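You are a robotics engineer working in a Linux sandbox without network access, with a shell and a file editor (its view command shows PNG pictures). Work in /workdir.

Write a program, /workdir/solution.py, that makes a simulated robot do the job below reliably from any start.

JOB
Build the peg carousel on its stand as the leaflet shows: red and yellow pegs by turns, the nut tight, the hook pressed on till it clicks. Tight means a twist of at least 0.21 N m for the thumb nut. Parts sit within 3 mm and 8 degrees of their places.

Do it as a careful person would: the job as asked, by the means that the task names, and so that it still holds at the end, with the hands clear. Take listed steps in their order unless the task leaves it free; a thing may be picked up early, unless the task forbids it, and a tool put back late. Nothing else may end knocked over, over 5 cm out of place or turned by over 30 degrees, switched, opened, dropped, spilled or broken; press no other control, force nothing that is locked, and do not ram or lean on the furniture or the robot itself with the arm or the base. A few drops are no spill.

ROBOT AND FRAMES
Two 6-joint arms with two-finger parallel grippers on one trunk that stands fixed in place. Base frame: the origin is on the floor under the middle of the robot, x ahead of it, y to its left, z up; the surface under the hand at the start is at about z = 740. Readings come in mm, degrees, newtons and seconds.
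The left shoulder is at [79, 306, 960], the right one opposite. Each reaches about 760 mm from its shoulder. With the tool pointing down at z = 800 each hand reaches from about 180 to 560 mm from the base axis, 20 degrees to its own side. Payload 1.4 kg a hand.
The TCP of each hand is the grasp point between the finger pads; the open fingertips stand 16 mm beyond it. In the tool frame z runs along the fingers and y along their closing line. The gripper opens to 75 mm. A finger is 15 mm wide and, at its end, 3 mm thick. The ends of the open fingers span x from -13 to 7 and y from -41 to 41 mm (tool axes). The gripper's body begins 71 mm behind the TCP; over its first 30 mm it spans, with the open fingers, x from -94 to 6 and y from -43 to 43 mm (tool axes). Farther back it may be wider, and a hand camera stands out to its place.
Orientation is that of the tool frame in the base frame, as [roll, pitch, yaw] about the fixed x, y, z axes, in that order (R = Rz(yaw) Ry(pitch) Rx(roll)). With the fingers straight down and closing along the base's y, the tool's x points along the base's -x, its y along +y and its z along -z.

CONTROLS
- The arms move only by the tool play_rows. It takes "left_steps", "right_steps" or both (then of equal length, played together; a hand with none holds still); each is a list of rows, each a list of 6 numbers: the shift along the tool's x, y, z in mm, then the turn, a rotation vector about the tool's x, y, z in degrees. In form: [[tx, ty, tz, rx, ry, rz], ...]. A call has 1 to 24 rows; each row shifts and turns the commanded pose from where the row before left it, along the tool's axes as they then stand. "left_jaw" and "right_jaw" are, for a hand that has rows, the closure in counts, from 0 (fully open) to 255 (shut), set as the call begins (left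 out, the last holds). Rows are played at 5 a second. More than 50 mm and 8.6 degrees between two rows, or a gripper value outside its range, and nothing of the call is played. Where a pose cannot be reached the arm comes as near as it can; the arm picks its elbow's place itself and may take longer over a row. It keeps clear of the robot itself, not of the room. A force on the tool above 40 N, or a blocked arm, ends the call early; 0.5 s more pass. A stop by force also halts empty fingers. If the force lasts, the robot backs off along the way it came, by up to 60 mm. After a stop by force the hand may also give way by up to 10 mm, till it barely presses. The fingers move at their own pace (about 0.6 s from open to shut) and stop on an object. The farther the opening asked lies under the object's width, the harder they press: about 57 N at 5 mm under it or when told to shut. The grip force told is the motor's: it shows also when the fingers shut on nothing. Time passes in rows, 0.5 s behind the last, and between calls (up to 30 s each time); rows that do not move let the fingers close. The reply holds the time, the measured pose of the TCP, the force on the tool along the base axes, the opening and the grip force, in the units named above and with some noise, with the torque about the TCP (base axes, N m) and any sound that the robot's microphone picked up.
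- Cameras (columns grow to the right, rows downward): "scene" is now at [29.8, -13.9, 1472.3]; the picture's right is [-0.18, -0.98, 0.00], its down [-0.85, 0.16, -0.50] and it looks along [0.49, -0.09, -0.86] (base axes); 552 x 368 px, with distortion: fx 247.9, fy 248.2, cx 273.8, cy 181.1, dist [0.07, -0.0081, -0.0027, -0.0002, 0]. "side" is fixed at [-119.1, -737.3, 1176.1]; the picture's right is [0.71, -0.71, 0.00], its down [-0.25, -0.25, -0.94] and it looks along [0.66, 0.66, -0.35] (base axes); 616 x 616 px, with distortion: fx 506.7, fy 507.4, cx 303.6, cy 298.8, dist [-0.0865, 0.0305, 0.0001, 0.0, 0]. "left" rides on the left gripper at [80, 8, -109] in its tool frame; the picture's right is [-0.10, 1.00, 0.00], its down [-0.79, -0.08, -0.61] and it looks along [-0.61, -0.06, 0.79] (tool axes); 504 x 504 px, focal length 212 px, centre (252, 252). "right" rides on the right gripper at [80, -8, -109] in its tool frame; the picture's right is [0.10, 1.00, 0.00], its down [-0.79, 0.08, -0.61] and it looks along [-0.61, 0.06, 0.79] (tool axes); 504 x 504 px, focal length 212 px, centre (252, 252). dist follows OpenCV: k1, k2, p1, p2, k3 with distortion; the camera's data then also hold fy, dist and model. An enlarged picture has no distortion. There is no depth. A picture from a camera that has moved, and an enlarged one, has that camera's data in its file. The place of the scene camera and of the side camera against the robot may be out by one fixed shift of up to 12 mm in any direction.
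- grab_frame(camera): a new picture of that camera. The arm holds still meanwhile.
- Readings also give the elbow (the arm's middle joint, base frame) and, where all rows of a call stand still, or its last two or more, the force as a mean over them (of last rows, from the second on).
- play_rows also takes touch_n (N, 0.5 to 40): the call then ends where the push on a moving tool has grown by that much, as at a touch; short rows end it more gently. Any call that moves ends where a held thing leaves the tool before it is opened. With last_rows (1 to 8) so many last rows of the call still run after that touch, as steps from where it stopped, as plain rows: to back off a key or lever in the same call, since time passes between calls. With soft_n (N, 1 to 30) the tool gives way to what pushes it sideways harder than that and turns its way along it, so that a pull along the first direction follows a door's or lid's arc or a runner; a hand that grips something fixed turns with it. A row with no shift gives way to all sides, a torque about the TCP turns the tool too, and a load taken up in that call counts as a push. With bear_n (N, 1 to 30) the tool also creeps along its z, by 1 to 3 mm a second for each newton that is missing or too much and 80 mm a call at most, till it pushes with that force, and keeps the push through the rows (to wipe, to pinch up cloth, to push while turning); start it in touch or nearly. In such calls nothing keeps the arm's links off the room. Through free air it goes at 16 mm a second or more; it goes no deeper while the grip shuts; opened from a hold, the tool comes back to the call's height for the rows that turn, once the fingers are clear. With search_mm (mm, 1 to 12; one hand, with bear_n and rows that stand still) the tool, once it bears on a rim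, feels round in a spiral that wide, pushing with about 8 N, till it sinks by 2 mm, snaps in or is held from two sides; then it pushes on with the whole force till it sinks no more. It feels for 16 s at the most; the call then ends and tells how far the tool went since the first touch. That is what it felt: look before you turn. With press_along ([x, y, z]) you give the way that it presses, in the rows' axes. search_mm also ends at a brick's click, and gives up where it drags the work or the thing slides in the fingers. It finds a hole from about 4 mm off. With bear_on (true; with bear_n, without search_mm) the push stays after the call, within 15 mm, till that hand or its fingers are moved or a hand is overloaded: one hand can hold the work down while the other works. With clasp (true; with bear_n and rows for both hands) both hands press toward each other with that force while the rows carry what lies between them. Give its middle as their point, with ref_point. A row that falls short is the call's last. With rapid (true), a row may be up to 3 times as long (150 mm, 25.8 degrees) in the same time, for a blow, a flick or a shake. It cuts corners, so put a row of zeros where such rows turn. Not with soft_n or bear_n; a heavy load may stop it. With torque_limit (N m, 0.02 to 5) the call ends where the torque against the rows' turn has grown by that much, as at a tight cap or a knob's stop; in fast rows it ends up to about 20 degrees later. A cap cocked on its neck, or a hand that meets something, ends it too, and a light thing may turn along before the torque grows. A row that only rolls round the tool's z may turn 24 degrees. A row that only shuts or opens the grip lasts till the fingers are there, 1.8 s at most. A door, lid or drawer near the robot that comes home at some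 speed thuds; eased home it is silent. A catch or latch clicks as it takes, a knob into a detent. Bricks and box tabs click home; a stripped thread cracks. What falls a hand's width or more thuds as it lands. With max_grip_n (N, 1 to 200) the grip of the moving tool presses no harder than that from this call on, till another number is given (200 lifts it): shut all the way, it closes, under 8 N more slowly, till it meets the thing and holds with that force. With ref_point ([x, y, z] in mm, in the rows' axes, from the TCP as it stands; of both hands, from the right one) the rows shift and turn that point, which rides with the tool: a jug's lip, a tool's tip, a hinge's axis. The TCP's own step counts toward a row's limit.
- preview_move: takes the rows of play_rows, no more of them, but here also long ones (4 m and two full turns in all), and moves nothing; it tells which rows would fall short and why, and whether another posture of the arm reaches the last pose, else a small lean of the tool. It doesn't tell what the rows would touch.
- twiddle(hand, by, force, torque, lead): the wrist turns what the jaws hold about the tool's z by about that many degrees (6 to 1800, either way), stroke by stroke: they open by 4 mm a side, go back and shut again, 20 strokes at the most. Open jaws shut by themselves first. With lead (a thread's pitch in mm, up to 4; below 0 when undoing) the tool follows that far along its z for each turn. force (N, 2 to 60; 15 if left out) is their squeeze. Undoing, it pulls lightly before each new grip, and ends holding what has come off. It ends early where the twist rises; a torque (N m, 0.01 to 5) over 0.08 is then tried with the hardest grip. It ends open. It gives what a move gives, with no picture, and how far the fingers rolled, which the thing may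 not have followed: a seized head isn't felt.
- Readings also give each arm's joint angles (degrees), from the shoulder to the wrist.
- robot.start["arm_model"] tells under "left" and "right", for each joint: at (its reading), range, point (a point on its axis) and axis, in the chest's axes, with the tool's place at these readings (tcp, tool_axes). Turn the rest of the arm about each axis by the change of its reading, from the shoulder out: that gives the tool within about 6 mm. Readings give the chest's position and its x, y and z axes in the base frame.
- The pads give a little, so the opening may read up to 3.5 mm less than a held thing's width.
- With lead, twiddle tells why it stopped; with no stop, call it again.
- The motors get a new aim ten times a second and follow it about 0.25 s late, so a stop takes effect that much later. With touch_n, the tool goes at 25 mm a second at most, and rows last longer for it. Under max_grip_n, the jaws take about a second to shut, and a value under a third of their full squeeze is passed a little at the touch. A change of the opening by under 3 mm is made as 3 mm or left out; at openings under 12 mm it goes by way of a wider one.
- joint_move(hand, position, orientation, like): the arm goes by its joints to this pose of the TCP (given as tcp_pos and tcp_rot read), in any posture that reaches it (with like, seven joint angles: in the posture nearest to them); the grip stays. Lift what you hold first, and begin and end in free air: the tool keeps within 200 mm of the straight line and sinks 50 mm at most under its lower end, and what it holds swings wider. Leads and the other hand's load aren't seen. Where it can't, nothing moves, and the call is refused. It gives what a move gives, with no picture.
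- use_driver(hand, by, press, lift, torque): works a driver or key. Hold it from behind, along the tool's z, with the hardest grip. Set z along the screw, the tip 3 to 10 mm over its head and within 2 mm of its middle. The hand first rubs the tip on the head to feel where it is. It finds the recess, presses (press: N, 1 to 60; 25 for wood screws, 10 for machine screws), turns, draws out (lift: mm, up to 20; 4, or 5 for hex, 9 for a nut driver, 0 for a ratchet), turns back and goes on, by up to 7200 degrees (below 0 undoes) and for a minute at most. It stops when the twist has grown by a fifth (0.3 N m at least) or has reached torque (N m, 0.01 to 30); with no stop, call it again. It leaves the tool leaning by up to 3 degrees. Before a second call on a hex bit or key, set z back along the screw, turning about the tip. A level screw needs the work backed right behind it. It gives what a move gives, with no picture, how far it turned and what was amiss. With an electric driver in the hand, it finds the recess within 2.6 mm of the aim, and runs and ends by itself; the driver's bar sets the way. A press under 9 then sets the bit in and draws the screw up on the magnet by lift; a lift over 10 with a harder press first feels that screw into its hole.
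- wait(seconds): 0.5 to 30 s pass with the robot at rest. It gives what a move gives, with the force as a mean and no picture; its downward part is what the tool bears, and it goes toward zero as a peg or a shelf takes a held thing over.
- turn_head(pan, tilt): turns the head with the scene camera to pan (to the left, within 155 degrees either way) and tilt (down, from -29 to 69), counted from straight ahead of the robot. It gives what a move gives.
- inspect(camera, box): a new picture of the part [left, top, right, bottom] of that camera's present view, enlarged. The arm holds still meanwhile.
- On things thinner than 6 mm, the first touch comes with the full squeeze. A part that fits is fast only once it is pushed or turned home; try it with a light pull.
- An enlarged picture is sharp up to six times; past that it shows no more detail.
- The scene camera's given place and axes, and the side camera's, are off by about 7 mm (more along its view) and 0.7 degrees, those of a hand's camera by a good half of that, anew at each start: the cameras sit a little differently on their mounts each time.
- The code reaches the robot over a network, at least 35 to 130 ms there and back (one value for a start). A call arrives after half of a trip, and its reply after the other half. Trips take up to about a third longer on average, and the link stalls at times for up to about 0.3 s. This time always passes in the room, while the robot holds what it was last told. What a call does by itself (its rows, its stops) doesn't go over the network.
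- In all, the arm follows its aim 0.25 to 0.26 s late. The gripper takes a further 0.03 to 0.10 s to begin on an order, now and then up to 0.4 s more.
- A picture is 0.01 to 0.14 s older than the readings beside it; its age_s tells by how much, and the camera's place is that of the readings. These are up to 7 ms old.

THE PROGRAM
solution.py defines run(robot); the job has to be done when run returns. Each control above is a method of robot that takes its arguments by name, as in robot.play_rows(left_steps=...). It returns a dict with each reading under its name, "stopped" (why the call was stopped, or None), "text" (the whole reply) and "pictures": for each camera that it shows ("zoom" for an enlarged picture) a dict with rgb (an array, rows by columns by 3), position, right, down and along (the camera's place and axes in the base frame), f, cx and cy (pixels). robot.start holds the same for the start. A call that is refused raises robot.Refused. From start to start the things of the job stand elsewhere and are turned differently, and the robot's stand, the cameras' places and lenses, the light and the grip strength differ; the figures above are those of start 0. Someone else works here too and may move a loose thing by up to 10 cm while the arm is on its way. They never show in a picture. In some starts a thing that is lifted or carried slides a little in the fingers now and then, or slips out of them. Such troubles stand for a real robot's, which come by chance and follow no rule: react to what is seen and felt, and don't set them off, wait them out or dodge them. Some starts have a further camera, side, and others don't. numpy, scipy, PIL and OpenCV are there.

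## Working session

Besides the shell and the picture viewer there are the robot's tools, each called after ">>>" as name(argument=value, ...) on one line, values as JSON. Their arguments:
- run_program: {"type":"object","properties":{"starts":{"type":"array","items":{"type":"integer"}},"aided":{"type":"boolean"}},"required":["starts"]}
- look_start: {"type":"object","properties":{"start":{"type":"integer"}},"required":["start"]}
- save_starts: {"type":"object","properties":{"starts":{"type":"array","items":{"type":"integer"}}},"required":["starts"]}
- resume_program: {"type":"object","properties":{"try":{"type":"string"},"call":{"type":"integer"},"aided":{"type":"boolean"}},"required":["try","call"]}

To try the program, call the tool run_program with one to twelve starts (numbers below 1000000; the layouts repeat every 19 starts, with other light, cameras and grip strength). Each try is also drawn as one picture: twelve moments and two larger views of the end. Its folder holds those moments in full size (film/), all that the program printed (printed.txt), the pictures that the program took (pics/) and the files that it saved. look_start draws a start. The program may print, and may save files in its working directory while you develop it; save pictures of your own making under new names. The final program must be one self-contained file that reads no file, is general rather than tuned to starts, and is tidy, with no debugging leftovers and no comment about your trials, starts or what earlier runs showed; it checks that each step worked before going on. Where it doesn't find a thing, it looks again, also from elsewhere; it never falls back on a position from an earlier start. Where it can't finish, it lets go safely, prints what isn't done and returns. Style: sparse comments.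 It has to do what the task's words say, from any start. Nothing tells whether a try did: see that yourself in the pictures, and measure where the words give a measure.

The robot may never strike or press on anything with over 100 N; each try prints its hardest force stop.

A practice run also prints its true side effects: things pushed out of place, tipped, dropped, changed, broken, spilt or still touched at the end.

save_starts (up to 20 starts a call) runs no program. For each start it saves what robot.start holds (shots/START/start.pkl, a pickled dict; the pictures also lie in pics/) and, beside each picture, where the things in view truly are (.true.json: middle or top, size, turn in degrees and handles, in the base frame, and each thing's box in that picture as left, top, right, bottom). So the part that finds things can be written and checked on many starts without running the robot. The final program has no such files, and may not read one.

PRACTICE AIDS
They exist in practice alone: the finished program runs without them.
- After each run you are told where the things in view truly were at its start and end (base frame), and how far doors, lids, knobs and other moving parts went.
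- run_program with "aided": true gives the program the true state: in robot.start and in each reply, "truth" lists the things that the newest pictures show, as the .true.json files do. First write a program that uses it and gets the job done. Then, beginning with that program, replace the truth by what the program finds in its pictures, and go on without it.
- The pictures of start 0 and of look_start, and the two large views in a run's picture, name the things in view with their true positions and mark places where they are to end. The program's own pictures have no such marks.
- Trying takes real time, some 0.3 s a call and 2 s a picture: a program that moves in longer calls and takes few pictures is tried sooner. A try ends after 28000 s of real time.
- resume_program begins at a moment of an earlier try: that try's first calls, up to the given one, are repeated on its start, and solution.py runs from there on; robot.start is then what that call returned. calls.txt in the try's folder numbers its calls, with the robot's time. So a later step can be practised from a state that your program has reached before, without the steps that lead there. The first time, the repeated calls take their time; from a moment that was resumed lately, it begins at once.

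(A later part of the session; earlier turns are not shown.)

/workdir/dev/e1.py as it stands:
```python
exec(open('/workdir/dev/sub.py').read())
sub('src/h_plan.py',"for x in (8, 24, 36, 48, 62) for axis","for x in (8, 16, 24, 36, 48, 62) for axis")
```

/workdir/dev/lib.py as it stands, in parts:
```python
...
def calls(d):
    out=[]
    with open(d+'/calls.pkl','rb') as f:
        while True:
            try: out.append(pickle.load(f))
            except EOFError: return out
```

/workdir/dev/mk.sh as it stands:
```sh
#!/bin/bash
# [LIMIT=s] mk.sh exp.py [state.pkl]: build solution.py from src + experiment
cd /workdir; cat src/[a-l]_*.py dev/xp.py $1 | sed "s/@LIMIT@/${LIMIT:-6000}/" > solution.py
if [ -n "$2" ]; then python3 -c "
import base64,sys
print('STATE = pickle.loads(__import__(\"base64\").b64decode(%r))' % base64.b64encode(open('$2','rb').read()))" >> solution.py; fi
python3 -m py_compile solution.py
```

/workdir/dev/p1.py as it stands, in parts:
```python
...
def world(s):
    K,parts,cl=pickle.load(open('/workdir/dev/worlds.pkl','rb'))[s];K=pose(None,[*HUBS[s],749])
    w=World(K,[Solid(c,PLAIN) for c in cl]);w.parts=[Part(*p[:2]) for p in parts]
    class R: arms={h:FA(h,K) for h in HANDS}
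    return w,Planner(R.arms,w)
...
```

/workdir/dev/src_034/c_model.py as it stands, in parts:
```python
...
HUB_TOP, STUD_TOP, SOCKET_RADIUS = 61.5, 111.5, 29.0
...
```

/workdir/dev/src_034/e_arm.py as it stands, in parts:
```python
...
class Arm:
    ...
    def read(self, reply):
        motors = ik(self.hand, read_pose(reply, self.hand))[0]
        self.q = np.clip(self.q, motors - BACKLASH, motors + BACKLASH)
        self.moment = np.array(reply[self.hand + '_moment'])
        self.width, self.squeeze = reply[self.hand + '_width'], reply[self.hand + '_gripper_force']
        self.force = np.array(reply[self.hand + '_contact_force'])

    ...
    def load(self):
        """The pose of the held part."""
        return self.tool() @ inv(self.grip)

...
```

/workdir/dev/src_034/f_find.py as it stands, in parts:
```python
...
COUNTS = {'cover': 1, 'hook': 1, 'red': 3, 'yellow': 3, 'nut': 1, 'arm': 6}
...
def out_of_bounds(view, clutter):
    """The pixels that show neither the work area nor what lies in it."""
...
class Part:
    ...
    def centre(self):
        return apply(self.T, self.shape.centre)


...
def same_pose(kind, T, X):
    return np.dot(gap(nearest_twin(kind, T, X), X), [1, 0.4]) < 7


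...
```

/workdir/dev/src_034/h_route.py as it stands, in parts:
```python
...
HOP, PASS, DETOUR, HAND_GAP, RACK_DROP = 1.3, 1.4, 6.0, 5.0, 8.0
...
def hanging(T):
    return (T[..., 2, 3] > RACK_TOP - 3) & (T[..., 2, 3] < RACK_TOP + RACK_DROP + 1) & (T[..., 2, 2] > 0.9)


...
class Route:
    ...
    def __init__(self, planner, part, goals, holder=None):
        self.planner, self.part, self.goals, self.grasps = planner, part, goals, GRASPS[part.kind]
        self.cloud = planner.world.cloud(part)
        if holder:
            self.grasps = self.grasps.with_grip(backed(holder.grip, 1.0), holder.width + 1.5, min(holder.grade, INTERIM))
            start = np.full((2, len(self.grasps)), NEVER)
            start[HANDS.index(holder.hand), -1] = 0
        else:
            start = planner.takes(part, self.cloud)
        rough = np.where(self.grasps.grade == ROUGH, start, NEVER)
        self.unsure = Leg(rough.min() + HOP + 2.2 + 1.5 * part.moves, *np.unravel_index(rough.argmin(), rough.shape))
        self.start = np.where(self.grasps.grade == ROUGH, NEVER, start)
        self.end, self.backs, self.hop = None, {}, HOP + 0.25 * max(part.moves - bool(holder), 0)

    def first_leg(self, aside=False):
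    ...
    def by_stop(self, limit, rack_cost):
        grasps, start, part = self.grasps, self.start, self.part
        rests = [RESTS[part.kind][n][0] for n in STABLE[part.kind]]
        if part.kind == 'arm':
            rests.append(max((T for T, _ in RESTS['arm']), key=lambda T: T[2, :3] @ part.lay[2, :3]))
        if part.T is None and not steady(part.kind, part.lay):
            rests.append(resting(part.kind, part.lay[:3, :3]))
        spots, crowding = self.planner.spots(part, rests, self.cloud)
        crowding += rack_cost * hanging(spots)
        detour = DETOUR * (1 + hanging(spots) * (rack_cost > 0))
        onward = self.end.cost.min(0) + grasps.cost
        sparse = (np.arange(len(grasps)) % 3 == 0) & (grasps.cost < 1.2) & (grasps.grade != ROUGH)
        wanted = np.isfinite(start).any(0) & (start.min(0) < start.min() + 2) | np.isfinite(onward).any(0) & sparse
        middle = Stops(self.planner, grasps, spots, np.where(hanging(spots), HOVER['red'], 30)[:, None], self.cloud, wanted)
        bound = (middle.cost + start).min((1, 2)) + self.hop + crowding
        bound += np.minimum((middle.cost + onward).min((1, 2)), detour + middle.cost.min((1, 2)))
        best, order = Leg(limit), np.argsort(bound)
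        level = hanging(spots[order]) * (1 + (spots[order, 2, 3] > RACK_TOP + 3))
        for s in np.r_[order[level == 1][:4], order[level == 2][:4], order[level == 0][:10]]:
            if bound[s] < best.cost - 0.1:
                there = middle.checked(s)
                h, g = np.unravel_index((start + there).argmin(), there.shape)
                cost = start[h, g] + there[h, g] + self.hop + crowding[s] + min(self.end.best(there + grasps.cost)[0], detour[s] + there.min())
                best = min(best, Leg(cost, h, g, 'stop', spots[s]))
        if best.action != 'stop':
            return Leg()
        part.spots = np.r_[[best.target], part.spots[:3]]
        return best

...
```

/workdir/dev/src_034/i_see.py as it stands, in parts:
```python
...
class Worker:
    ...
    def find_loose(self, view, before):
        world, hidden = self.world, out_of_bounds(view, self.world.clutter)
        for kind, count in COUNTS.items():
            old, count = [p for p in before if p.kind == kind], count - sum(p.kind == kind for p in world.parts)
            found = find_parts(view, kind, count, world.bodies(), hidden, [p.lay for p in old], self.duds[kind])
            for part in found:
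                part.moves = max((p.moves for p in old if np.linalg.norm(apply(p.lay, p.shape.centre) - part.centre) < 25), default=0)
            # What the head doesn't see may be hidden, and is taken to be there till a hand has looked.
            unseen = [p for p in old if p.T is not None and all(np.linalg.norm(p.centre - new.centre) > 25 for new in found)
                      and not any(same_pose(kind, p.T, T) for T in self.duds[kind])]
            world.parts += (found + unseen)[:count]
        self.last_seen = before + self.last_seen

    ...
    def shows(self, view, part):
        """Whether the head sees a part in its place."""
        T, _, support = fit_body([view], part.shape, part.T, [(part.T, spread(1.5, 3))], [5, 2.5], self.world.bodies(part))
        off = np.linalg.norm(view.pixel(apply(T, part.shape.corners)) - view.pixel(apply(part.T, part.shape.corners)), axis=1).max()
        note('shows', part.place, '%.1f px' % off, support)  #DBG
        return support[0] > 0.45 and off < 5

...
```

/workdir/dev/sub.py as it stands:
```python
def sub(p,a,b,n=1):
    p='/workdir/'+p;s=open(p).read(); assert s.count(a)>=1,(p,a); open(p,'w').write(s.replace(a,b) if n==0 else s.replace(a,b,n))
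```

```bash
cd /workdir; python3 - <<'E'
import pickle,numpy as np
f=open('/workdir/runs/034_start95/calls.pkl','rb'); C=[]
while True:
    try: C.append(pickle.load(f))
    except EOFError: break
for a,b in ((1249,1252),(1369,1374),(1433,1438)):
  for c in C[a-1:b]:
    r=c['r']
    print(c['n'],c['name'],{k:(v if not k.endswith('steps') else (len(v),v[:3])) for k,v in c['k'].items()} if c['name']=='play_rows' else '', r.get('left_tcp_pos'),r.get('left_contact_force'),r.get('left_joint angles'),r.get('stopped'))
  print()
print(C[1250]['r']['text'])
E
awk '$1>=1360 && $1<=1375' runs/034_start95/out.txt | cut -c1-220;  awk '$1>=1428 && $1<=1439' runs/034_start95/out.txt | cut -c1-220
```

```text
1249 inspect  None None None None
1250 play_rows {'left_steps': (3, [[-2.0, -0.9, 2.6, 1.43, 0.44, 0.36], [1.3, 1.5, 3.0, 0.52, 0.6, 0.4], [1.2, 1.4, 2.9, 0.51, 0.61, 0.4]])} [677.4, -34.2, 856.5] [0.7, 0.6, 0.2] [20.8, 80.7, 0.0, 24.0, 15.5, 51.3, -19.1] None
1251 play_rows {'left_steps': (1, [[-23.6, 4.2, -3.3, -0.62, -2.4, 2.25]])} [684.8, -37.5, 876.1] [4.4, -0.6, -0.3] [20.9, 80.5, 0.0, 22.0, 14.2, 51.2, -19.3] stopped in row 1 (left hand): the arm was blocked; the commanded pose is now the measured one
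1252 joint_move  [682.1, -34.2, 870.4] [-9.8, 2.8, 2.1] [20.7, 78.2, 0.0, 27.4, 11.8, 51.1, -19.3] None

1369 inspect  None None None None
1370 play_rows {'left_steps': (9, [[-18.5, 2.0, -2.8, -0.57, -1.23, 1.13], [-4.1, 1.0, -0.2, -0.16, -0.5, 0.46], [-1.7, 0.0, -0.6, -0.0, -0.0, 0.0]])} [686.7, -35.5, 868.9] [3.1, -1.3, -1.6] [20.2, 81.7, 0.0, 22.5, 11.2, 49.3, -17.6] None
1371 inspect  None None None None
1372 inspect  None None None None
1373 play_rows {'left_steps': (3, [[4.1, -5.0, 2.8, -1.27, 0.95, -0.72], [1.4, -1.2, -2.3, -1.04, 0.71, -0.48], [1.3, -1.1, -2.3, -1.05, 0.71, -0.49]])} [680.0, -32.7, 878.9] [-13.8, 5.3, -0.1] [21.0, 71.3, 0.0, 41.5, 1.4, 53.4, -16.7] stopped in row 3 (left hand): the arm was blocked; the commanded pose is now the measured one
1374 joint_move  [679.4, -30.4, 886.5] [-8.6, 2.5, 1.1] [20.8, 69.8, 0.0, 42.8, 1.3, 53.4, -16.7] None

1433 play_rows {'left_steps': (20, [[-26.3, 3.8, -6.2, -0.71, -1.32, 1.16], [-1.9, -0.0, -0.7, -0.0, -0.0, 0.0], [-1.8, -0.0, -0.8, -0.0, -0.0, 0.0]])} [683.4, -31.0, 861.2] [1.0, -1.5, 1.1] [20.5, 81.8, 0.0, 21.0, 16.4, 51.6, -19.8] None
1434 inspect  None None None None
1435 inspect  None None None None
1436 play_rows {'left_steps': (3, [[-22.9, 5.0, -9.1, -1.25, -2.36, 1.53], [0.1, 1.0, -3.0, -0.9, 0.04, -0.34], [-0.7, -0.9, -2.8, -0.19, -0.21, -0.26]])} [681.5, -27.0, 884.8] [-4.8, 2.4, -0.5] [20.3, 71.9, 0.0, 38.3, 5.4, 51.9, -18.7] None
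1437 play_rows {'left_steps': (1, [[18.6, -10.1, 7.6, 0.91, 1.24, -1.11]])} [672.6, -26.4, 859.8] [-11.4, 3.8, -2.1] [20.5, 71.7, 0.0, 42.8, 3.4, 52.1, -18.3] stopped in row 1 (left hand): the arm was blocked; the commanded pose is now the measured one
1438 joint_move  [671.7, -25.2, 860.1] [-8.5, 2.6, 1.5] [20.4, 71.2, 0.0, 43.4, 3.5, 52.1, -18.3] None

time_s: 1972.4
left_tcp_pos: [684.8, -37.5, 876.1]
left_tcp_rot: [175.2, 69.4, 112.0]
left_contact_force: [4.4, -0.6, -0.3]
left_moment: [-0.05, -0.03, 0.03]
left_width: 16.3
left_gripper_force: 33.2
left_joint angles: [20.9, 80.5, 0.0, 22.0, 14.2, 51.2, -19.3]
left_elbow: [321.9, 200.1, 1003.1]
right_tcp_pos: [573.0, -142.6, 930.0]
right_tcp_rot: [120.2, -1.5, 149.7]
right_contact_force: [-0.4, 0.1, -0.2]
right_moment: [0.0, 0.0, -0.02]
right_width: 21.2
right_gripper_force: 0.0
right_joint angles: [1.2, 41.7, 0.0, 82.6, 14.4, 41.9, 51.4]
right_elbow: [256.1, -296.0, 1157.0]
left joints allow a turn about the tool's z of: [100.0, 0.0]
chest position: [-0.1, 0.0, 960.2]
chest axes: [[1.0, 0.0, 0.0], [0.0, 1.0, 0.0], [0.0, 0.0, 1.0]]
head pan, tilt: [-0.1, 57.0]
stops so far: 1
stopped in row 1 (left hand): the arm was blocked; the commanded pose is now the measured one
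1360 2128s relax 
1369 2135s anchor 0.53 [-0.77  0.95 -0.07 -0.04  0.    0.9 ] ('0.70 1.0', array([-0.51,  0.51, -0.32])) ('0.37 1.0', array([ 0.63, -0.78, -1.45])) 
1369 2135s held red ['0.54', '0.63'] [ 1.76  0.49  0.85  2.29 -1.85  0.5 ] 0.39 1.0 0.87 1.0  [v393] [v394]
1369 2135s enter ('red', 30) left 2.7 q2 25 [ 0.88 -0.48] [-1.66 -0.17 -3.29] [ 4.   -0.33 40.23] [ 6.07 -3.97 38.72 -1.89 -1.74 -3.08] [ 4.1 -2.   0. ] 
1372 2140s anchor 0.42 [-0.44  0.59 -0.03 -0.02 -0.02  0.37] ('0.61 1.0', array([-0.27,  0.33, -0.14])) ('0.23 1.0', array([ 0.62, -0.84,  1.62])) 
1372 2140s held red ['0.48', '0.53'] [-1.52 -0.21  1.78 -0.02  0.47 -0.14] 0.02 1.0 0.95 1.0  [v395] [v396]
1373 2145s !! play_rows stopped in row 3 (left hand): the arm was blocked; the commanded pose is now the measured one [] 
1373 2145s relax 
1375 2147s TROUBLE the left hand stopped short: stopped in row 3 (left hand): the arm was blocked; the commanded pose is now the measured one  
1375 2147s STATE 1375 real 3065 
1375 2147s plan red held aside left stop 9.3 cpu 0.3 
1375 2147s travel right 30 -72.0 [-95. -10. 105.  80.   0.   0.] 
1429 2227s anchor 0.56 [ 0.29 -0.26 -0.06 -0.09  0.05 -0.13] ('0.69 1.0', array([-0.03, -0.22, -0.23])) ('0.43 1.0', array([ 0.22,  0.17, -0.01])) 
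1429 2227s held red ['0.65'] [ 1.99  0.06 -1.93 -0.92 -0.04 -0.22] 0.80 1.0 0.50 1.0  [v409] [v410]
1429 2227s enter ('red', 30) left 0.2 q2 34 [ 0.88 -0.48] [-0.1  -0.05  0.28] [ 0.28 -0.56 46.25] [-0.88  2.13 45.12 -0.11 -0.32  1.04] [-10.8   3.3   1.4] 
1432 2232s anchor 0.48 [-0.17  0.1  -0.04  0.02 -0.03  0.24] ('0.70 1.0', array([-0.13,  0.04, -0.16])) ('0.27 1.0', array([ 0.41, -0.04, -2.15])) 
1432 2232s held red ['0.66'] [-2.62 -0.32  5.26  0.63 -0.24  0.1 ] 0.40 1.0 0.93 1.0  [v411] [v412]
1432 2232s down [ 6.07 -4.56 15.85 -0.14 -0.41 -0.63] [ 6.6 -1.7 -0.2] 
1435 2239s anchor 0.21 [0. 0. 0. 0. 0. 0.] ('0.25 1.0', array([-0.21,  0.05, -0.08])) ('0.17 1.0', array([ 0.14, -0.17,  0.5 ])) 
1435 2239s held red ['0.51', '0.52'] [-0.7  -0.08  1.06 -0.07  0.52  0.15] 0.04 1.0 0.99 1.0  [v413] [v414]
1437 2244s !! play_rows stopped in row 1 (left hand): the arm was blocked; the commanded pose is now the measured one [] 
1437 2244s relax 
1439 2246s TROUBLE the left hand stopped short: stopped in row 1 (left hand): the arm was blocked; the commanded pose is now the measured one  
1439 2246s STATE 1439 real 3202 
```

```bash
cd /workdir; awk '$1>=1439' runs/034_start95/out.txt | grep -E " plan | enter | down | sits|TROUBLE|poor|replan" | cut -c1-170 | head -70
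```

```text
1439 2246s TROUBLE the left hand stopped short: stopped in row 1 (left hand): the arm was blocked; the commanded pose is now the measured one  
1440 2248s plan red held aside left stop 9.0 cpu 0.3 
1460 2277s plan red [-81. 120.  14.]  left fit 5.6 cpu 0.7 
1475 2300s plan red held  left fit 5.4 cpu 0.3 
1485 2320s poor grip (np.float64(1.6952576910631099), np.float64(4.320125710599297)) [6.55] [-16.06] 
1486 2323s plan red held  left pass 10.8 cpu 0.6 
1501 2364s plan red held  left stop 9.4 cpu 0.5 
1509 2382s plan red [-149.  154.   14.]  left fit 6.8 cpu 0.9 
1513 2386s replan 37.6 84.1 inf [0. 0. 0.] 
1513 2386s plan red [-112.  186.   32.]  left stop 10.1 cpu 1.2 
1516 2394s replan 20.4 89.0 inf [0. 0. 0.] 
1516 2394s plan red [-106.  189.   13.]  left stop 8.7 cpu 0.9 
1530 2422s plan red held  left stop 8.4 cpu 0.2 
1536 2431s plan red [-85. 365.  14.]  left stop 8.7 cpu 0.3 
1551 2448s plan red held  left stop 8.7 cpu 0.2 
1557 2456s plan red [-102.  352.   14.]  left stop 9.0 cpu 0.4 
1571 2471s plan red held  left stop 9.0 cpu 0.2 
1577 2478s plan red [-102.  352.   14.]  left stop 9.2 cpu 0.5 
1592 2495s plan red held  left stop 9.1 cpu 0.4 
1598 2504s plan red [-131.  336.   14.]  left stop 9.4 cpu 0.5 
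1612 2520s plan red held  left stop 9.4 cpu 0.4 
1618 2528s plan red [-131.  336.   14.]  left stop 9.7 cpu 0.4 
1635 2547s plan red held  left stop 9.6 cpu 0.3 
1641 2555s plan red [-131.  336.   14.]  left stop 9.9 cpu 0.4 
1655 2571s plan red held  left stop 9.9 cpu 0.3 
1661 2580s plan red [-131.  336.   14.]  left stop 10.2 cpu 0.4 
1674 2594s plan red held  left stop 10.2 cpu 0.3 
1680 2603s plan red [-131.  336.   14.]  left stop 10.4 cpu 0.6 
1692 2617s plan red held  left pass 10.4 cpu 0.5 
1711 2654s plan red held  right pass 8.0 cpu 0.5 
1732 2686s plan red held  left fit 6.5 cpu 0.2 
1760 2722s enter ('red', 30) left 0.8 q2 37 [ 0.88 -0.48] [-0.64 -0.29  0.78] [-2.11  0.86 40.12] [-1.31 -1.77 41.14 -1.16  0.3   1.5 ] [-7.   2.4  1.5] 
1763 2726s down [ 0.67  2.78 16.97  1.33  0.17  1.41] [-5.3  2.4  2.6] 
1766 2733s poor grip (np.float64(2.995900835397667), np.float64(2.3879794686668343)) [10.12] [-0.31] 
1767 2736s plan red held  left stop 11.0 cpu 0.6 
1776 2762s plan red [-98. 150.  14.]  left fit 7.9 cpu 0.9 
1796 2787s plan red held  left fit 7.3 cpu 0.3 
1806 2806s poor grip (np.float64(3.788269395478299), np.float64(10.180153663053474)) [7.19] [-19.34] 
1807 2810s plan red held  left pass 12.4 cpu 0.7 
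1829 2856s plan red held  right pass 10.1 cpu 0.6 
1848 2888s plan red held  left fit 8.7 cpu 0.3 
1871 2919s enter ('red', 30) left 0.8 q2 42 [ 0.88 -0.48] [-0.4  -0.31 -0.97] [-1.32  0.59 40.58] [-0.58  0.15 40.34  0.07  0.45  0.07] [ 2.1 -0.9  2.3] 
1872 2923s down [-0.51  1.08 10.43  0.27  0.26  0.18] [-1.7  0.1  2.8] 
1876 2926s sits ('red', 30) 0.83 [-1.55 -0.49  1.12 -0.24 -0.14  0.15]  [v543] [v544]
```

```bash
cd /workdir; grep -E " plan | sits|TROUBLE|survey|held back|examine" runs/034_start77/out.txt | cut -c1-230 | awk '$1>=150 && $1<=800' | head -60
```

```text
154 302s plan arm held  right fit 0.9 cpu 0.0 
185 341s sits ('arm', 30) 0.66 [ 0.02  0.1  -0.52  0.44  0.5  -0.35]  [v051] [v052]
185 341s plan arm [ 48. 266.  15.]  left stop 2.6 cpu 1.5 
191 360s examine arm mean 0.69 sup 0.86 0 [-1.09  1.34 -0.63 -1.79 -0.44 -1.9 ]  [v054]
203 373s plan arm held  left stop 1.9 cpu 0.4 
209 384s plan arm [-158.   33.    7.]  right fit 0.5 cpu 0.8 
216 408s examine arm mean 0.75 sup 0.87 0 [-1.85 -0.35 -1.15  0.94 -2.7  -0.71]  [v060]
226 419s plan arm held  right fit 0.3 cpu 0.0 
252 450s sits ('arm', 270) 0.88 [-0.06 -0.03 -0.22  0.27  2.05 -0.01]  [v070] [v071]
252 450s plan arm [ -4. 364.   7.]  left pass 4.0 cpu 1.1 
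252 450s plan arm [ 93. 133.   7.]  left fit 1.6 cpu 0.2 
260 476s examine arm mean 0.61 sup 0.78 0 [ 1.23 -0.24 -1.26 -1.05 -0.79 -0.81]  [v073]
272 493s plan arm held  left fit 0.8 cpu 0.0 
329 560s sits ('arm', 90) 0.78 [-2.26  0.13 -0.06 -0.32  3.31  1.97]  [v096] [v097]
329 560s TROUBLE a arm does not sit  
342 577s survey [('cover', [143.0, -317.0, 7.0], 0), ('hook', [59.0, -100.0, 8.0], 0), ('red', [4.0, -332.0, 32.0], 0), ('red', [-5.0, -251.0, 32.0], 0), ('red', [-28.0, -164.0, 32.0], 0), ('yellow', [-152.0, -313.0, 32.0], 0), ('
342 577s plan arm [39. 83.  7.]  left stop 4.4 cpu 1.0 
348 603s examine arm mean -0.87 sup 0.00 0 [ 0.19 -0.05 -0.01  0.02  0.02  0.32]  [v100]
352 614s examine arm mean 0.54 sup 0.43 29 [-44.82  -8.47  59.67  -2.76   1.85   0.73]  [v102]
352 614s TROUBLE a arm is not where it was  
363 626s survey [('cover', [144.0, -317.0, 7.0], 0), ('hook', [58.0, -100.0, 8.0], 0), ('red', [4.0, -333.0, 31.0], 0), ('red', [-5.0, -251.0, 31.0], 0), ('red', [-28.0, -164.0, 32.0], 0), ('yellow', [-152.0, -313.0, 32.0], 0), ('
363 626s plan arm [ -4. 364.   7.]  left pass 4.0 cpu 1.1 
363 626s plan arm [121. 263.  19.]  left pass 4.8 cpu 1.2 
363 626s plan arm [31. 81. 13.]  left take inf cpu 0.4 
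367 649s examine arm mean 0.91 sup 0.88 0 [-2.24  1.05 -0.94 -0.85  0.25  0.11]  [v105]
376 660s plan arm held  left pass 2.9 cpu 0.4 
395 694s plan arm held  right fit 0.6 cpu 0.0 
417 721s held back [ 2.55  0.8   8.46  0.37 -1.   -0.04] 
452 754s held back [ 4.11  2.19  8.27  0.49 -0.94  0.09] 
531 834s TROUBLE a arm does not go in  
531 834s plan arm held aside right stop 3.7 cpu 0.7 
550 860s survey [('cover', [144.0, -317.0, 7.0], 0), ('hook', [58.0, -100.0, 8.0], 0), ('red', [5.0, -333.0, 31.0], 0), ('red', [-4.0, -251.0, 31.0], 0), ('red', [-28.0, -164.0, 32.0], 0), ('yellow', [-152.0, -313.0, 32.0], 0), ('
550 860s plan arm [34. 82. 13.]  left stop 5.6 cpu 1.2 
555 889s examine arm mean -0.93 sup 0.03 0 [ 3.31 -1.57 -0.73  0.23  0.33  1.45]  [v145]
558 896s examine arm mean 0.58 sup 0.30 31 [-31.31  -4.49  23.48  15.65   7.79  10.02]  [v147]
558 896s TROUBLE a arm is not where it was  
569 909s survey [('cover', [144.0, -317.0, 6.0], 0), ('hook', [58.0, -100.0, 8.0], 0), ('red', [5.0, -333.0, 31.0], 0), ('red', [-4.0, -252.0, 31.0], 0), ('red', [-28.0, -164.0, 32.0], 0), ('yellow', [-152.0, -313.0, 32.0], 0), ('
569 909s plan arm [34. 82. 14.]  left pass 5.9 cpu 1.8 
573 935s examine arm mean 0.65 sup 0.85 3 [-36.11  -3.54  53.04   2.22   6.92   5.38]  [v150]
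573 935s plan arm [-2. 78. 67.]  left fit 0.9 cpu 3.9 
579 963s examine arm mean 0.52 sup 0.64 0 [ 0.31 -0.44 -0.54  2.3  -2.22 -5.17]  [v152]
590 980s plan arm held  left fit 0.5 cpu 0.0 
614 1013s sits ('arm', 90) 0.66 [ 0.96 -0.05 -0.93  0.23  0.08  0.41]  [v163] [v164]
614 1013s plan arm [-108.  149.    7.]  left stop 2.1 cpu 1.9 
621 1038s examine arm mean 0.84 sup 0.90 0 [-1.58 -0.34  0.23 -0.33  0.28  0.34]  [v166]
631 1049s plan arm held  left stop 1.9 cpu 0.3 
638 1062s plan arm [-153.  121.    7.]  right fit 0.2 cpu 1.3 
645 1088s examine arm mean 0.86 sup 0.88 0 [-1.   -0.61 -0.48  0.78 -3.04 -0.82]  [v172]
656 1100s plan arm held  right fit 0.1 cpu 0.0 
674 1123s sits ('arm', 210) 0.84 [-0.35  0.32 -0.31  0.55  0.06 -0.46]  [v182] [v183]
674 1123s plan arm [120. 262.  19.]  left pass 3.9 cpu 0.7 
681 1140s examine arm mean 0.41 sup 0.61 31 [  0.34   0.02  -8.63 113.52 136.32 -24.83]  [v185]
683 1145s plan arm [120. 262.  10.]  left fit 2.0 cpu 0.2 
687 1156s examine arm mean 0.92 sup 0.88 0 [ 0.69 -0.02 -0.76  0.77  2.09 -2.77]  [v188]
700 1170s plan arm held  left fit 0.2 cpu 0.0 
718 1196s sits ('arm', 150) 0.80 [-0.43 -0.3  -0.33 -1.94  1.01  0.33]  [v199] [v200]
731 1211s survey [('cover', [144.0, -317.0, 6.0], 0), ('hook', [58.0, -100.0, 8.0], 0), ('red', [5.0, -333.0, 31.0], 0), ('red', [-4.0, -252.0, 31.0], 0), ('red', [-28.0, -164.0, 32.0], 0), ('yellow', [-152.0, -313.0, 32.0], 0), (
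731 1211s plan cover [ 144. -317.    6.]  right fit 1.3 cpu 0.3 
736 1227s examine cover mean 0.97 sup 0.92 0 [-0.79 -0.72  1.   -0.44  0.15  0.05]  [v203]
747 1239s plan cover held  right fit 0.4 cpu 0.2 
```

```bash
cd /workdir; sed -n '/^class Part/,$p' src/f_find.py
```

```text
class Part:
    """A part: its pose (None while it is held), other poses that it may have, and its place on the carousel."""

    def __init__(self, kind, T):
        self.kind, self.shape, self.T, self.lay = kind, SHAPES[kind], T, T
        self.place, self.moves, self.fast, self.passed, self.shaky = None, 0, False, False, False
        self.rivals, self.spots = [], np.zeros((0, 4, 4))

    @property
    def body(self):
        return self.shape, self.T

    @property
    def centre(self):
        return apply(self.T, self.shape.centre)


def evidence(view, colour, ignored):
    """Per pixel: 1 for this colour, -1 for background, near 0 for what may hide a part."""
    share = view.share(colour)
    hiding = np.max([view.share(c) for c in (WOOD, TEAL, RED, YELLOW, WHITE) if c != colour], 0)
    return np.where(ignored, -0.15, share - (1 - share) * (1 - 0.85 * hiding)).astype(np.float32)


def window(view, centre, radius):
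    """Corner and size of the part of the view that shows a ball, and the pixels to a millimetre there."""
    C = apply(inv(view.T), centre)
    px = view.f / max(C[2], 30)
    half = radius * px * np.linalg.norm(C) / max(C[2], 30)
    low = np.clip(view.project(C) - half, 0, [view.w - 2, view.h - 2]).astype(int)
    high = np.clip(view.project(C) + half, low + 2, [view.w, view.h]).astype(int)
    return low, high - low, px


def covered(view, weight, shape, T):
    """The sum and the mean of the evidence under a part's outline."""
    low, size, _ = window(view, apply(T, shape.centre), shape.radius + 2)
    mask = silhouette(view, shape, T, low, tuple(size[::-1])) > 0
    values = weight[low[1]:low[1] + size[1], low[0]:low[0] + size[0]][mask]
    return values.sum(), values.mean() if len(values) else -1.0


def guesses(view, kind, weight, pixel, rise=0.0, slopes=(-11, 0, 9)):
    """Poses that rest near a pixel and whose outlines cover the most evidence, the best first."""
    level = rise + floor_height(view.on_plane(pixel, 3))
    shape, spot, found = SHAPES[kind], view.on_plane(pixel, level + 10), []
    low, size, px = window(view, spot, 2 * shape.radius + 15)
    scale = min(1.0, 0.6 / px)
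    patch = cv2.resize(weight[low[1]:low[1] + size[1], low[0]:low[0] + size[0]], None, fx=scale, fy=scale,
                       interpolation=cv2.INTER_AREA)
    rests = RESTS[kind]
    if kind == 'arm':
        rests = [(resting(kind, rot(EY, slope) @ T[:3, :3]), period) for T, period in rests for slope in slopes]
    step = 5 if kind == 'arm' else 10
    ways = [pose(rot(EZ, np.arange(0.0, period, step)), EZ * level) @ rest for rest, period in rests]
    if kind in PEGS and by_rack(view.on_plane(pixel, 37), 45):
        ways += DANGLES
    for way, poses in enumerate(ways):
        height = apply(poses[0], shape.centre)[2]
        middle = view.on_plane(pixel, height)
        for yaw, T in zip(itertools.count(0, step), shifted(poses, middle * [1, 1, 0])):
            mask = silhouette(view, shape, T, low, patch.shape, scale)
            x, y, w, h = cv2.boundingRect(mask)
            if w:
                _, best, _, at = cv2.minMaxLoc(cv2.matchTemplate(patch, mask[y:y + h, x:x + w].astype(np.float32), cv2.TM_CCORR))
                moved = view.on_plane(view.pixel(middle) + (np.array(at) - [x, y]) / scale, height)
                found.append((best, way, yaw, shifted(T, moved - middle)))
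    found.sort(key=lambda f: -f[0])
    kept = []
    for f in found:
        if f[0] > 0.6 * found[0][0] and all(f[1] != g[1] or abs(wrap(f[2] - g[2])) > 20 for g in kept):
            kept.append(f)
    return [f[3] for f in kept[:10]]


def clearance(P, supports, slack=0.0):
    """How high points are over what may bear them, with upright faces set back by some slack."""
    room = P[..., 2] - floor_height(P)
    for other, X in supports:
        Q = apply(inv(X), P)
        for s in other.solids if ((Q > other.low - 3) & (Q < other.high + 3)).all(-1).any() else ():
            near = ((Q > s.low - 3) & (Q < s.high + 3)).all(-1)
            planes = s.planes[:, 3] + slack * (1 - np.abs(s.planes[:, :3] @ X[2, :3])) + 7 * other.halo
            room[near] = np.minimum(room[near], (Q[near] @ s.planes[:, :3].T + planes).max(1))
    return room


def to_rest(shape, T, ray, supports):
    """Slide a part along the line of sight until it lies on something. Returns the pose and whether it does."""
    steps = np.arange(-24, 25, 0.5)
    room = clearance(apply(T, shape.P[::3]) + steps[:, None, None] * ray, supports, 1.5 * (shape is SHAPES['arm'])).min(1)
    n = np.flatnonzero(room >= min(room.max() - 0.2, -0.4))[-1]
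    return shifted(T, steps[n] * ray), n < len(steps) - 1


def balanced(shape, T, supports):
    """Whether a part's middle is over the points on which it lies."""
    P = apply(T, shape.P[::2])
    room = clearance(P, supports)
    feet = cv2.convexHull(P[room < min(room.min(), 3) + 3.5, :2].astype(np.float32)) if room.min() < 6 else None
    return feet is not None and cv2.pointPolygonTest(feet, tuple(P.mean(0)[:2]), True) > -4


def levelled(kind, T):
    """The nearest pose in which a part could lie on a flat top."""
    up = max((rest[2, :3] for rest, _ in RESTS[kind]), key=lambda up: up @ T[2, :3])
    return turned(T, swing(T[:3, :3] @ up, EZ), apply(T, SHAPES[kind].centre))


def tab_shows(view, T, others):
    """Whether there is a step in the picture where an arm's back should be plain."""
    P = apply(T, np.array([[x, 0, 11.6] for x in np.arange(-4, 28, 0.5)]))
    C, eye = apply(inv(view.T), P), view.T[:3, 3]
    seen = view.inside(view.project(C)) & ~view.blocked(C) & (unit(eye - P) @ T[:3, 2] > 0.45)
    for other, X in others:
        seen &= ~other.hides(apply(inv(X), P), apply(inv(X), eye), 1.0)
    grey = sample(view.image, view.project(apply(inv(view.T), P + np.array([-2, 0, 2])[:, None, None] * T[:3, 1]))).mean((0, 2))
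    return (np.abs(grey[3:] - grey[:-3]) * (seen[3:] & seen[:-3])).max() > 0.04 * np.median(grey)


def nearest_twin(kind, T, like):
    """Of the poses that look the same as T, the one nearest to another."""
    twins = {'arm': [0], 'hook': [0], 'red': [0, 180], 'yellow': [0, 180]}.get(kind, np.arange(360))
    twins = T @ pose(rot(EZ, np.array(twins, float)))
    return twins[np.einsum('nij,ij->n', twins[:, :3, :3], like[:3, :3]).argmax()]


def judged(view, kind, weight, start, others, likely=1.0, settle=True):
    """Fit a lying part from a starting pose. Returns its worth, the mean evidence, the edge support and the pose."""
    shape = SHAPES[kind]
    reaches = np.clip(np.array([5, 3, 2]) * window(view, apply(start, shape.centre), 1)[2], 2.5, 24)
    T = fit_body([view], shape, start, [(start, spread([8, 8, 1], [3, 3, 10]))], reaches[:2], others)[0]
    if settle:
        T, borne = to_rest(shape, T, unit(apply(T, shape.centre) - view.T[:3, 3]), others)
        likely *= (0.8 if T[2, 2] < -0.5 else 1.0) * (1.0 if borne else 0.5)
    T, _, support = fit_body([view], shape, T, [(T, spread([8, 8, 2.5], 6))], reaches[1:], others)
    area, mean = covered(view, weight, shape, T)
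    likely *= (1.0 if balanced(shape, T, others) else 0.88) * (0.62 if kind == 'arm' and tab_shows(view, T, others) else 1.0)
    return max(area, 0) * (0.5 + support[:2].sum()) * likely, mean, support[0], T


def same_pose(kind, T, X):
    return np.dot(gap(nearest_twin(kind, T, X), X), [1, 0.4]) < 7


def find_parts(view, kind, count, known, ignored, hints, duds):
    """Up to count more parts of a kind, besides the known bodies, outside the ignored pixels.

    Hints are poses at which one was, duds those at which a closer look found none."""
    shape, colour, found = SHAPES[kind], COLOURS[kind], []
    px = view.f / np.linalg.norm(view.T[:3, 3])
    ignored = ignored.copy()

    def explain(other, T):
        ignored[cv2.dilate(silhouette(view, other, T), disc(1.5 * px + 0.5)) > 0] = True

    for other, T in known:
        if (other.colour == colour).any():
            explain(other, T)
    tried = np.zeros_like(ignored)
    for _ in range(count + 6):
        weight = evidence(view, colour, ignored)
        solid = cv2.morphologyEx(((weight > 0.7) & ~tried).astype(np.uint8), cv2.MORPH_OPEN, disc(1.5 * px))
        spots = blobs(solid, 25 * px * px)
        if not spots or len(found) >= count:
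            break
        mask, others = spots[0][0], list(known) + [p.body for p in found]
        pixel = np.argwhere(mask).mean(0)[::-1]
        starts = guesses(view, kind, weight, pixel)
        if np.hypot(*view.on_plane(pixel, HUB_TOP + 15)[:2]) < 150:
            starts += guesses(view, kind, weight, pixel, HUB_TOP + 6)[:5]
        fits = [judged(view, kind, weight, T, others) for T in starts]
        fits += [judged(view, kind, weight, T, others, 1.15, False) for T in hints
                 if np.linalg.norm(view.pixel(apply(T, shape.centre)) - pixel) < shape.radius * px]
        if kind == 'arm' and max((f[2] for f in fits), default=0) < 0.7:
            fits += [judged(view, kind, weight, T, others, 0.9) for T in guesses(view, kind, weight, pixel, 0, (-45, -28, 24, 42))]
        fits += [judged(view, kind, weight, levelled(kind, f[3]), others) for f in sorted(fits, key=lambda f: -f[0])[:2]]
        refuted = [sum(same_pose(kind, f[3], T) for T in duds) for f in fits]
        fits = sorted(((f[0] * 0.8 ** n, *f[1:]) for f, n in zip(fits, refuted) if n < 2), key=lambda f: -f[0])
        if fits and fits[0][1] > 0.25 and fits[0][2] > (0.65 if kind == 'nut' else 0.5):
            part = Part(kind, fits[0][3])
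            part.seen = fits[0][1:3]  #DBG
            for worth, _, _, T in fits:
                if worth > 0.78 * fits[0][0] and not any(same_pose(kind, T, X) for X in [part.T] + part.rivals):
                    part.rivals.append(T)
            found.append(part)
            explain(*part.body)
        else:
            tried |= mask
    return found
```

```bash
cd /workdir; grep -n "HUB_TOP" src/c_model.py | head -3; python3 - <<'E'
exec(open('/workdir/dev/sub.py').read())
sub('src/i_see.py','''        world, hidden = self.world, out_of_bounds(view, self.world.clutter)
        for kind, count in COUNTS.items():
            old, count = [p for p in before if p.kind == kind], count - sum(p.kind == kind for p in world.parts)
''','''        world, hidden = self.world, out_of_bounds(view, self.world.clutter)
        believed = [p for p in before if p.T is not None and not any(same_pose(p.kind, p.T, T) for T in self.duds[p.kind])]
        # A part that lies up on the carousel is easily taken for one on the mat behind it.
        world.parts += [p for p in believed if p.centre[2] > HUB_TOP - 5 and self.shows(view, p)]
        for kind, count in COUNTS.items():
            old, count = [p for p in before if p.kind == kind and p not in world.parts], count - sum(p.kind == kind for p in world.parts)
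''')
sub('src/i_see.py','''            unseen = [p for p in old if p.T is not None and all(np.linalg.norm(p.centre - new.centre) > 25 for new in found)
                      and not any(same_pose(kind, p.T, T) for T in self.duds[kind])]
''','''            unseen = [p for p in old if p in believed and all(np.linalg.norm(p.centre - new.centre) > 25 for new in found)]
''')
sub('src/h_route.py','''        self.end, self.backs, self.hop = None, {}, HOP + 0.25 * max(part.moves - bool(holder), 0)
''','''        moves = max(part.moves - bool(holder), 0)
        self.end, self.backs, self.hop, self.detour = None, {}, HOP + 0.25 * moves, DETOUR + 0.75 * moves
''')
sub('src/h_route.py','''        detour = DETOUR * (1 + hanging(spots) * (rack_cost > 0))''','''        detour = self.detour * (1 + hanging(spots) * (rack_cost > 0))''')
E
for s in "106 1275 1290" "112 715 740" "89 170 247"; do set -- $s; echo "== $1"; awk -v a=$2 -v b=$3 '$1>=a && $1<=b' runs/034_start$1/out.txt | grep -vE "^[0-9]+ [0-9]+s (look|anchor|STATE)" | cut -c1-190 | tail -16; done
```

```text
7:HUB_TOP, STUD_TOP, SOCKET_RADIUS = 61.5, 111.5, 29.0
27:    sockets = [(rectangle((20.8, 37.2), (-4.2, 4.2), HUB_TOP) @ rot(EZ, a).T, PLAIN) for a in SPOKES]
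28:    stud = lathe([(4.9, HUB_TOP), (4.9, STUD_TOP - 1.3), (3.9, STUD_TOP)])
== 106
1276 1929s examine yellow mean 0.73 sup 0.83 0 [ 0.52 -0.25  0.01  1.38  3.03  0.08]  [v324]
1280 1934s at 1.0 [-1.03 -0.05 -0.44 -0.01 -0.07 -0.1 ] [ 1.1  0.9 -1.8] 
1281 1934s refit yellow [  0.9   0.  143. ] [ 0.11 -0.3   0.1  -0.36 -0.16 -0.19]  [v325]
1282 1936s grip width 20.2 of 21.0 [-2.09 -0.88 -0.5   0.27  0.16  0.15] 
1283 1937s lift [ 1.38  0.72  0.66  0.31 -0.09 -0.09] [ 0.3 -0.2 -3.1] 
1284 1939s lift [ 0.88  0.43  0.15  0.25 -0.24 -0.05] [ 2.  -0.6 -4. ] 
1285 1939s held yellow ['0.81'] [ 0.71  0.07  0.02 -0.26 -1.92 -0.53] 0.81 1.0  [v326]
1285 1939s plan yellow held  right pass 4.7 cpu 1.1 
1285 1939s travel right 69 21.8 [ 10.  40.  97.  54. -46.  67.] 
1285 1939s TROUBLE no free way  
1286 1950s plan yellow held aside right stop 4.5 cpu 0.5 
1286 1950s travel right 48 7.5 [ -1.  28.  96.  53. -60. -91.] 
1290 1966s held yellow ['0.97'] [-0.79  0.02  1.31 -0.64 -1.12  0.05] 0.97 1.0  [v327]
== 112
717 1159s lift [-0.3   0.33 -1.19  0.09  0.08 -0.01] [-0.6  0.5 -1.7] 
718 1161s lift [-0.29  0.3  -0.71  0.09  0.08  0.01] [-1.7  2.  -1.5] 
719 1161s held red ['0.95'] [-0.54 -0.55  0.25 -1.22 -0.03 -0.06] 0.95 1.0  [v203]
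719 1161s plan red held  left fit 0.4 cpu 0.0 
719 1161s travel left 18 -3.1 [  4. -12. 126.  50.   8.  34.] 
721 1165s held red ['0.97'] [-0.1  -0.09  0.21 -0.22  0.14 -0.49] 0.97 1.0  [v204]
723 1167s watch right 3.2 2.0 [ 0.38  0.82 -0.43] 280.0 [ 0.44 -0.33 -0.83] 
723 1167s travel right 41 -41.2 [ 52.  31. 105. -11. -33.  70.] 
728 1177s held red ['0.76'] [ 4.02  1.1  -4.15  0.9  -0.17  0.81] 0.89 1.0 0.62 1.0  [v207] [v208]
733 1182s held red ['0.65'] [-0.03  0.45 -1.12  0.16 -0.07 -0.03] 0.79 1.0 0.50 1.0  [v209] [v210]
733 1182s enter ('red', 150) left 0.9 q2 135 [1. 0.] [-0.34  0.62  0.3 ] [-2.56 -0.37 41.71] [-2.32  0.01 42.73 -0.29  0.46 -0.21] [ 0.1 -1.2  2. ] 
734 1187s down [-5.42  0.76  4.27  0.22  1.19  0.05] [0.2 0.3 1.4] 
738 1190s sits ('red', 150) 0.63 [-3.44  1.04 -1.1   0.06  0.03  0.82]  [v211] [v212]
738 1190s TROUBLE a red does not sit  
738 1190s travel left 26 -39.4 [ 95. -10. 105.  80.   0.   0.] 
740 1198s travel right 41 -72.0 [-95. -10. 105.  80.   0.   0.] 
== 89
213 357s enter ('arm', 90) left 0.9 q2 79 [ 0.94 -0.33] [-0.81 -0.04 -0.37] [0.88 2.51 5.38] [ 0.97  0.99 10.37 -1.39  0.09  0.44] [-6.3  3.4  2.2] 
216 358s held arm ['0.77'] [ 0.29  0.07  3.09 -0.21  0.25  0.03] 0.70 1.0 0.83 1.0  [v074] [v075]
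220 362s held arm ['0.77'] [-0.9  -0.06 -3.   -0.05  1.62  0.06] 0.72 1.0 0.82 1.0  [v076] [v077]
220 362s enter ('arm', 90) left 0.9 q2 79 [ 0.95 -0.33] [-0.41 -0.19 -0.06] [0.95 2.37 6.57] [ 0.89  2.3  10.67 -0.87  0.05  0.28] [-5.   2.3  2.2] 
223 364s held arm ['0.79'] [ 0.14  0.02  2.93 -0.03  0.11  0.  ] 0.74 1.0 0.83 1.0  [v078] [v079]
229 369s held arm ['0.76'] [-0.55  0.17 -3.07  0.02  1.42 -0.01] 0.71 1.0 0.82 1.0  [v080] [v081]
229 369s enter ('arm', 90) left 1.0 q2 78 [ 0.94 -0.33] [-0.88  0.09 -0.75] [0.49 2.45 6.81] [-0.48  1.76 10.8  -0.43  0.19  0.31] [-4.2  2.8  3.4] 
232 370s held arm ['0.76'] [ 0.66 -0.12  3.07 -0.05 -0.01 -0.19] 0.72 1.0 0.79 1.0  [v082] [v083]
237 375s held arm ['0.80'] [-0.44 -0.06 -2.96 -0.07  1.29  0.12] 0.72 1.0 0.88 1.0  [v084] [v085]
237 375s enter ('arm', 90) left 0.9 q2 77 [ 0.94 -0.33] [-0.58 -0.14  0.26] [1.18 2.59 6.8 ] [ 1.53  1.36 10.58 -0.57  0.19  0.19] [-3.4  1.   4.1] 
240 376s held arm ['0.76', '0.54'] [ 0.18  0.36  3.33 -0.42 -0.03  0.09] 0.66 1.0 0.85 1.0  [v086] [v087]
245 382s held arm ['0.75'] [-1.07 -0.15 -3.29  0.26  1.58 -0.04] 0.69 1.0 0.81 1.0  [v088] [v089]
245 382s enter ('arm', 90) left 0.7 q2 78 [ 0.94 -0.33] [-0.6   0.11  0.34] [-2.92  2.19  6.49] [-3.11  2.43 10.89 -0.59  0.18 -0.12] [-4.8  1.5  1.4] 
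246 384s TROUBLE a arm does not go in  
247 385s plan arm held aside left stop 2.1 cpu 0.6 
247 385s travel right 36 -31.3 [-95. -10. 105.  80.   0.   0.] 
```

```bash
cd /workdir; cat dev/full.py | head -30; LIMIT=420 dev/mk.sh dev/full.py runs/034_start77/state0329.pkl; ls runs/034_start77 | grep -v "^v\|^state" ; head -3 runs/034_start77/calls.txt
```

```text
def run(robot):
    global LIMIT
    LIMIT = @LIMIT@
    try:
        if 'STATE' in globals():
            w = load_state(Builder, robot, STATE)
        else:
            w = _LOG['w'] = Builder(robot)
            w.begin()
        w.build()
    except Exception:
        note(traceback.format_exc())
    note('UNDONE', w.undone())
    print('UNDONE', w.undone())
calls.pkl
calls.txt
film
film.png
out.txt
pics
printed.txt
solution.py
1 3.8 s play_rows
2 7.7 s play_rows
3 8.9 s turn_head
```

>>> resume_program(try="034_start77", call=329)

```text
start 77: the program ran to its end; ended at 560 s after 0 calls; force stops 0; side effects: none; picture: runs/035_start77/film.png
truly, at the start (base frame, mm): carousel arm middle [375.0, 166.0, 763.0], turned -90.0 degrees; carousel arm middle [507.0, 264.0, 755.0], turned 80.0 degrees; carousel arm middle [428.0, 28.0, 755.0], turned 158.0 degrees; carousel arm middle [604.0, 32.0, 755.0], turned 108.0 degrees; carousel arm middle [559.0, 166.0, 763.0], turned -90.0 degrees; carousel arm middle [633.0, 169.0, 762.0], turned -120.0 degrees; hub cover middle [653.0, -416.0, 757.0], turned 11.0 degrees; red hanging peg middle [480.0, -263.0, 781.0], turned -1.0 degrees; red hanging peg middle [505.0, -351.0, 781.0], turned 27.0 degrees; red hanging peg middle [514.0, -432.0, 781.0], turned -90.0 degrees; yellow hanging peg middle [439.0, -238.0, 781.0], turned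 43.0 degrees; yellow hanging peg middle [360.0, -375.0, 781.0], turned -81.0 degrees; yellow hanging peg middle [358.0, -413.0, 781.0], turned -159.0 degrees; thumb nut middle [588.0, -279.0, 754.0], turned -133.0 degrees; swivel hook middle [569.0, -199.0, 756.0], turned -168.0 degrees; carousel hub middle [510.0, -100.0, 828.0], turned -90.0 degrees
truly, at the end (base frame, mm): carousel arm middle [578.0, -61.0, 811.0], turned 29.0 degrees; carousel arm middle [508.0, 264.0, 755.0], turned 81.0 degrees; carousel arm middle [578.0, -139.0, 811.0], turned -30.0 degrees; carousel arm middle [509.0, -21.0, 811.0], turned 92.0 degrees; carousel arm middle [511.0, -178.0, 811.0], turned -89.0 degrees; carousel arm middle [633.0, 164.0, 759.0], turned -127.0 degrees; hub cover middle [653.0, -416.0, 757.0], turned 11.0 degrees; red hanging peg middle [480.0, -263.0, 781.0], turned -1.0 degrees; red hanging peg middle [505.0, -351.0, 781.0], turned 27.0 degrees; red hanging peg middle [514.0, -432.0, 781.0], turned -90.0 degrees; yellow hanging peg middle [439.0, -238.0, 781.0], turned 43.0 degrees; yellow hanging peg middle [360.0, -375.0, 781.0], turned -81.0 degrees; yellow hanging peg middle [358.0, -413.0, 781.0], turned -159.0 degrees; thumb nut middle [588.0, -279.0, 754.0], turned -133.0 degrees; swivel hook middle [569.0, -199.0, 757.0], turned -168.0 degrees; carousel hub middle [510.0, -100.0, 828.0], turned -90.0 degrees
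UNDONE ['3 x arm not in place', '3 x red not in place', '3 x yellow not in place', '1 x cover not in place', '1 x nut not in place', '1 x hook not in place']
```

```bash
cd /workdir; cat runs/035_start77/out.txt | cut -c1-200 | tail -20; sed -n '/^def load_state/,$p' dev/xp.py
```

```text
329 560s STATE 329 real 593 
329 560s Traceback (most recent call last):
  File "solution.py", line 3301, in run
    w.build()
    ~~~~~~~^^
  File "solution.py", line 3165, in build
    save_state(self)  #DBG
    ~~~~~~~~~~^^^^^^
  File "solution.py", line 3262, in save_state
    raise TimeoutError
TimeoutError
 
329 560s UNDONE ['3 x arm not in place', '3 x red not in place', '3 x yellow not in place', '1 x cover not in place', '1 x nut not in place', '1 x hook not in place'] 
def load_state(cls, robot, st):
    class Fake:
        Refused = robot.Refused if robot else Trouble
        start = dict(st['reply'], pictures={h: dict(right=EX, down=EY, along=EZ, position=ORIGIN, f=1, cx=1, cy=1, rgb=np.zeros((2, 2, 3))) for h in HANDS + ('scene',)})
    w = cls(Fake)
    w.rig.robot, w.rig.kit, w.frame, w.rig.count, w.rig.last = robot, st['kit'], st['frame'], st['count'], st['reply']
    w.__dict__.update(st['extra'])
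    w.scene = type('S', (), dict(T=st['scene'][0], gains=st['scene'][1]))
    w.world = World(st['kit'], [Solid(p, PLAIN) for p in st['clutter']])
    w.world.hub = st['hub']
    w.head = st['kit'] @ w.scene.T if w.head is None else w.head
    w.planner = Planner(w.arms, w.world)
    w.planner.failed, w.duds = st['failed'], st.get('duds', w.duds)
    _LOG['w'] = w
    for d in st['parts']:
        p = Part(d['kind'], STILL)
        p.__dict__.update(d)
        w.world.parts.append(p)
    for h, d in st['arms'].items():
        a = w.arms[h]
        a.__dict__.update(d['rest'])
        a.cal.__dict__.update(d['cal'])
        a.held = None if d['held'] is None else w.world.parts[d['held']]
    _LOG['rig'] = w.rig
    return w
```

```bash
cd /workdir; sed 's/        w.build()/        w.clear(); w.survey(); w.build()/' dev/full.py > dev/full_s.py; LIMIT=330 dev/mk.sh dev/full_s.py runs/034_start77/state0329.pkl
```

```text
(no output)
```

>>> resume_program(try="034_start77", call=329)

```text
start 77: the program ran to its end; ended at 810 s after 147 calls; force stops 0; side effects: none; picture: runs/036_start77/film.png
truly, at the start (base frame, mm): carousel arm middle [375.0, 166.0, 763.0], turned -90.0 degrees; carousel arm middle [507.0, 264.0, 755.0], turned 80.0 degrees; carousel arm middle [428.0, 28.0, 755.0], turned 158.0 degrees; carousel arm middle [604.0, 32.0, 755.0], turned 108.0 degrees; carousel arm middle [559.0, 166.0, 763.0], turned -90.0 degrees; carousel arm middle [633.0, 169.0, 762.0], turned -120.0 degrees; hub cover middle [653.0, -416.0, 757.0], turned 11.0 degrees; red hanging peg middle [480.0, -263.0, 781.0], turned -1.0 degrees; red hanging peg middle [505.0, -351.0, 781.0], turned 27.0 degrees; red hanging peg middle [514.0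, -432.0, 781.0], turned -90.0 degrees; yellow hanging peg middle [439.0, -238.0, 781.0], turned 43.0 degrees; yellow hanging peg middle [360.0, -375.0, 781.0], turned -81.0 degrees; yellow hanging peg middle [358.0, -413.0, 781.0], turned -159.0 degrees; thumb nut middle [588.0, -279.0, 754.0], turned -133.0 degrees; swivel hook middle [569.0, -199.0, 756.0], turned -168.0 degrees; carousel hub middle [510.0, -100.0, 828.0], turned -90.0 degrees
truly, at the end (base frame, mm): carousel arm middle [578.0, -61.0, 811.0], turned 30.0 degrees; carousel arm middle [442.0, -138.0, 811.0], turned -150.0 degrees; carousel arm middle [578.0, -139.0, 811.0], turned -30.0 degrees; carousel arm middle [511.0, -21.0, 811.0], turned 89.0 degrees; carousel arm middle [511.0, -178.0, 811.0], turned -89.0 degrees; carousel arm middle [633.0, 163.0, 759.0], turned -128.0 degrees; hub cover middle [653.0, -416.0, 757.0], turned 11.0 degrees; red hanging peg middle [480.0, -263.0, 781.0], turned -1.0 degrees; red hanging peg middle [505.0, -351.0, 781.0], turned 27.0 degrees; red hanging peg middle [514.0, -432.0, 781.0], turned -90.0 degrees; yellow hanging peg middle [439.0, -238.0, 781.0], turned 43.0 degrees; yellow hanging peg middle [360.0, -375.0, 781.0], turned -81.0 degrees; yellow hanging peg middle [358.0, -413.0, 781.0], turned -159.0 degrees; thumb nut middle [588.0, -279.0, 754.0], turned -133.0 degrees; swivel hook middle [569.0, -199.0, 757.0], turned -168.0 degrees; carousel hub middle [510.0, -100.0, 828.0], turned -90.0 degrees
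UNDONE ['1 x arm not in place', '3 x red not in place', '3 x yellow not in place', '1 x cover not in place', '1 x nut not in place', '1 x hook not in place']
```

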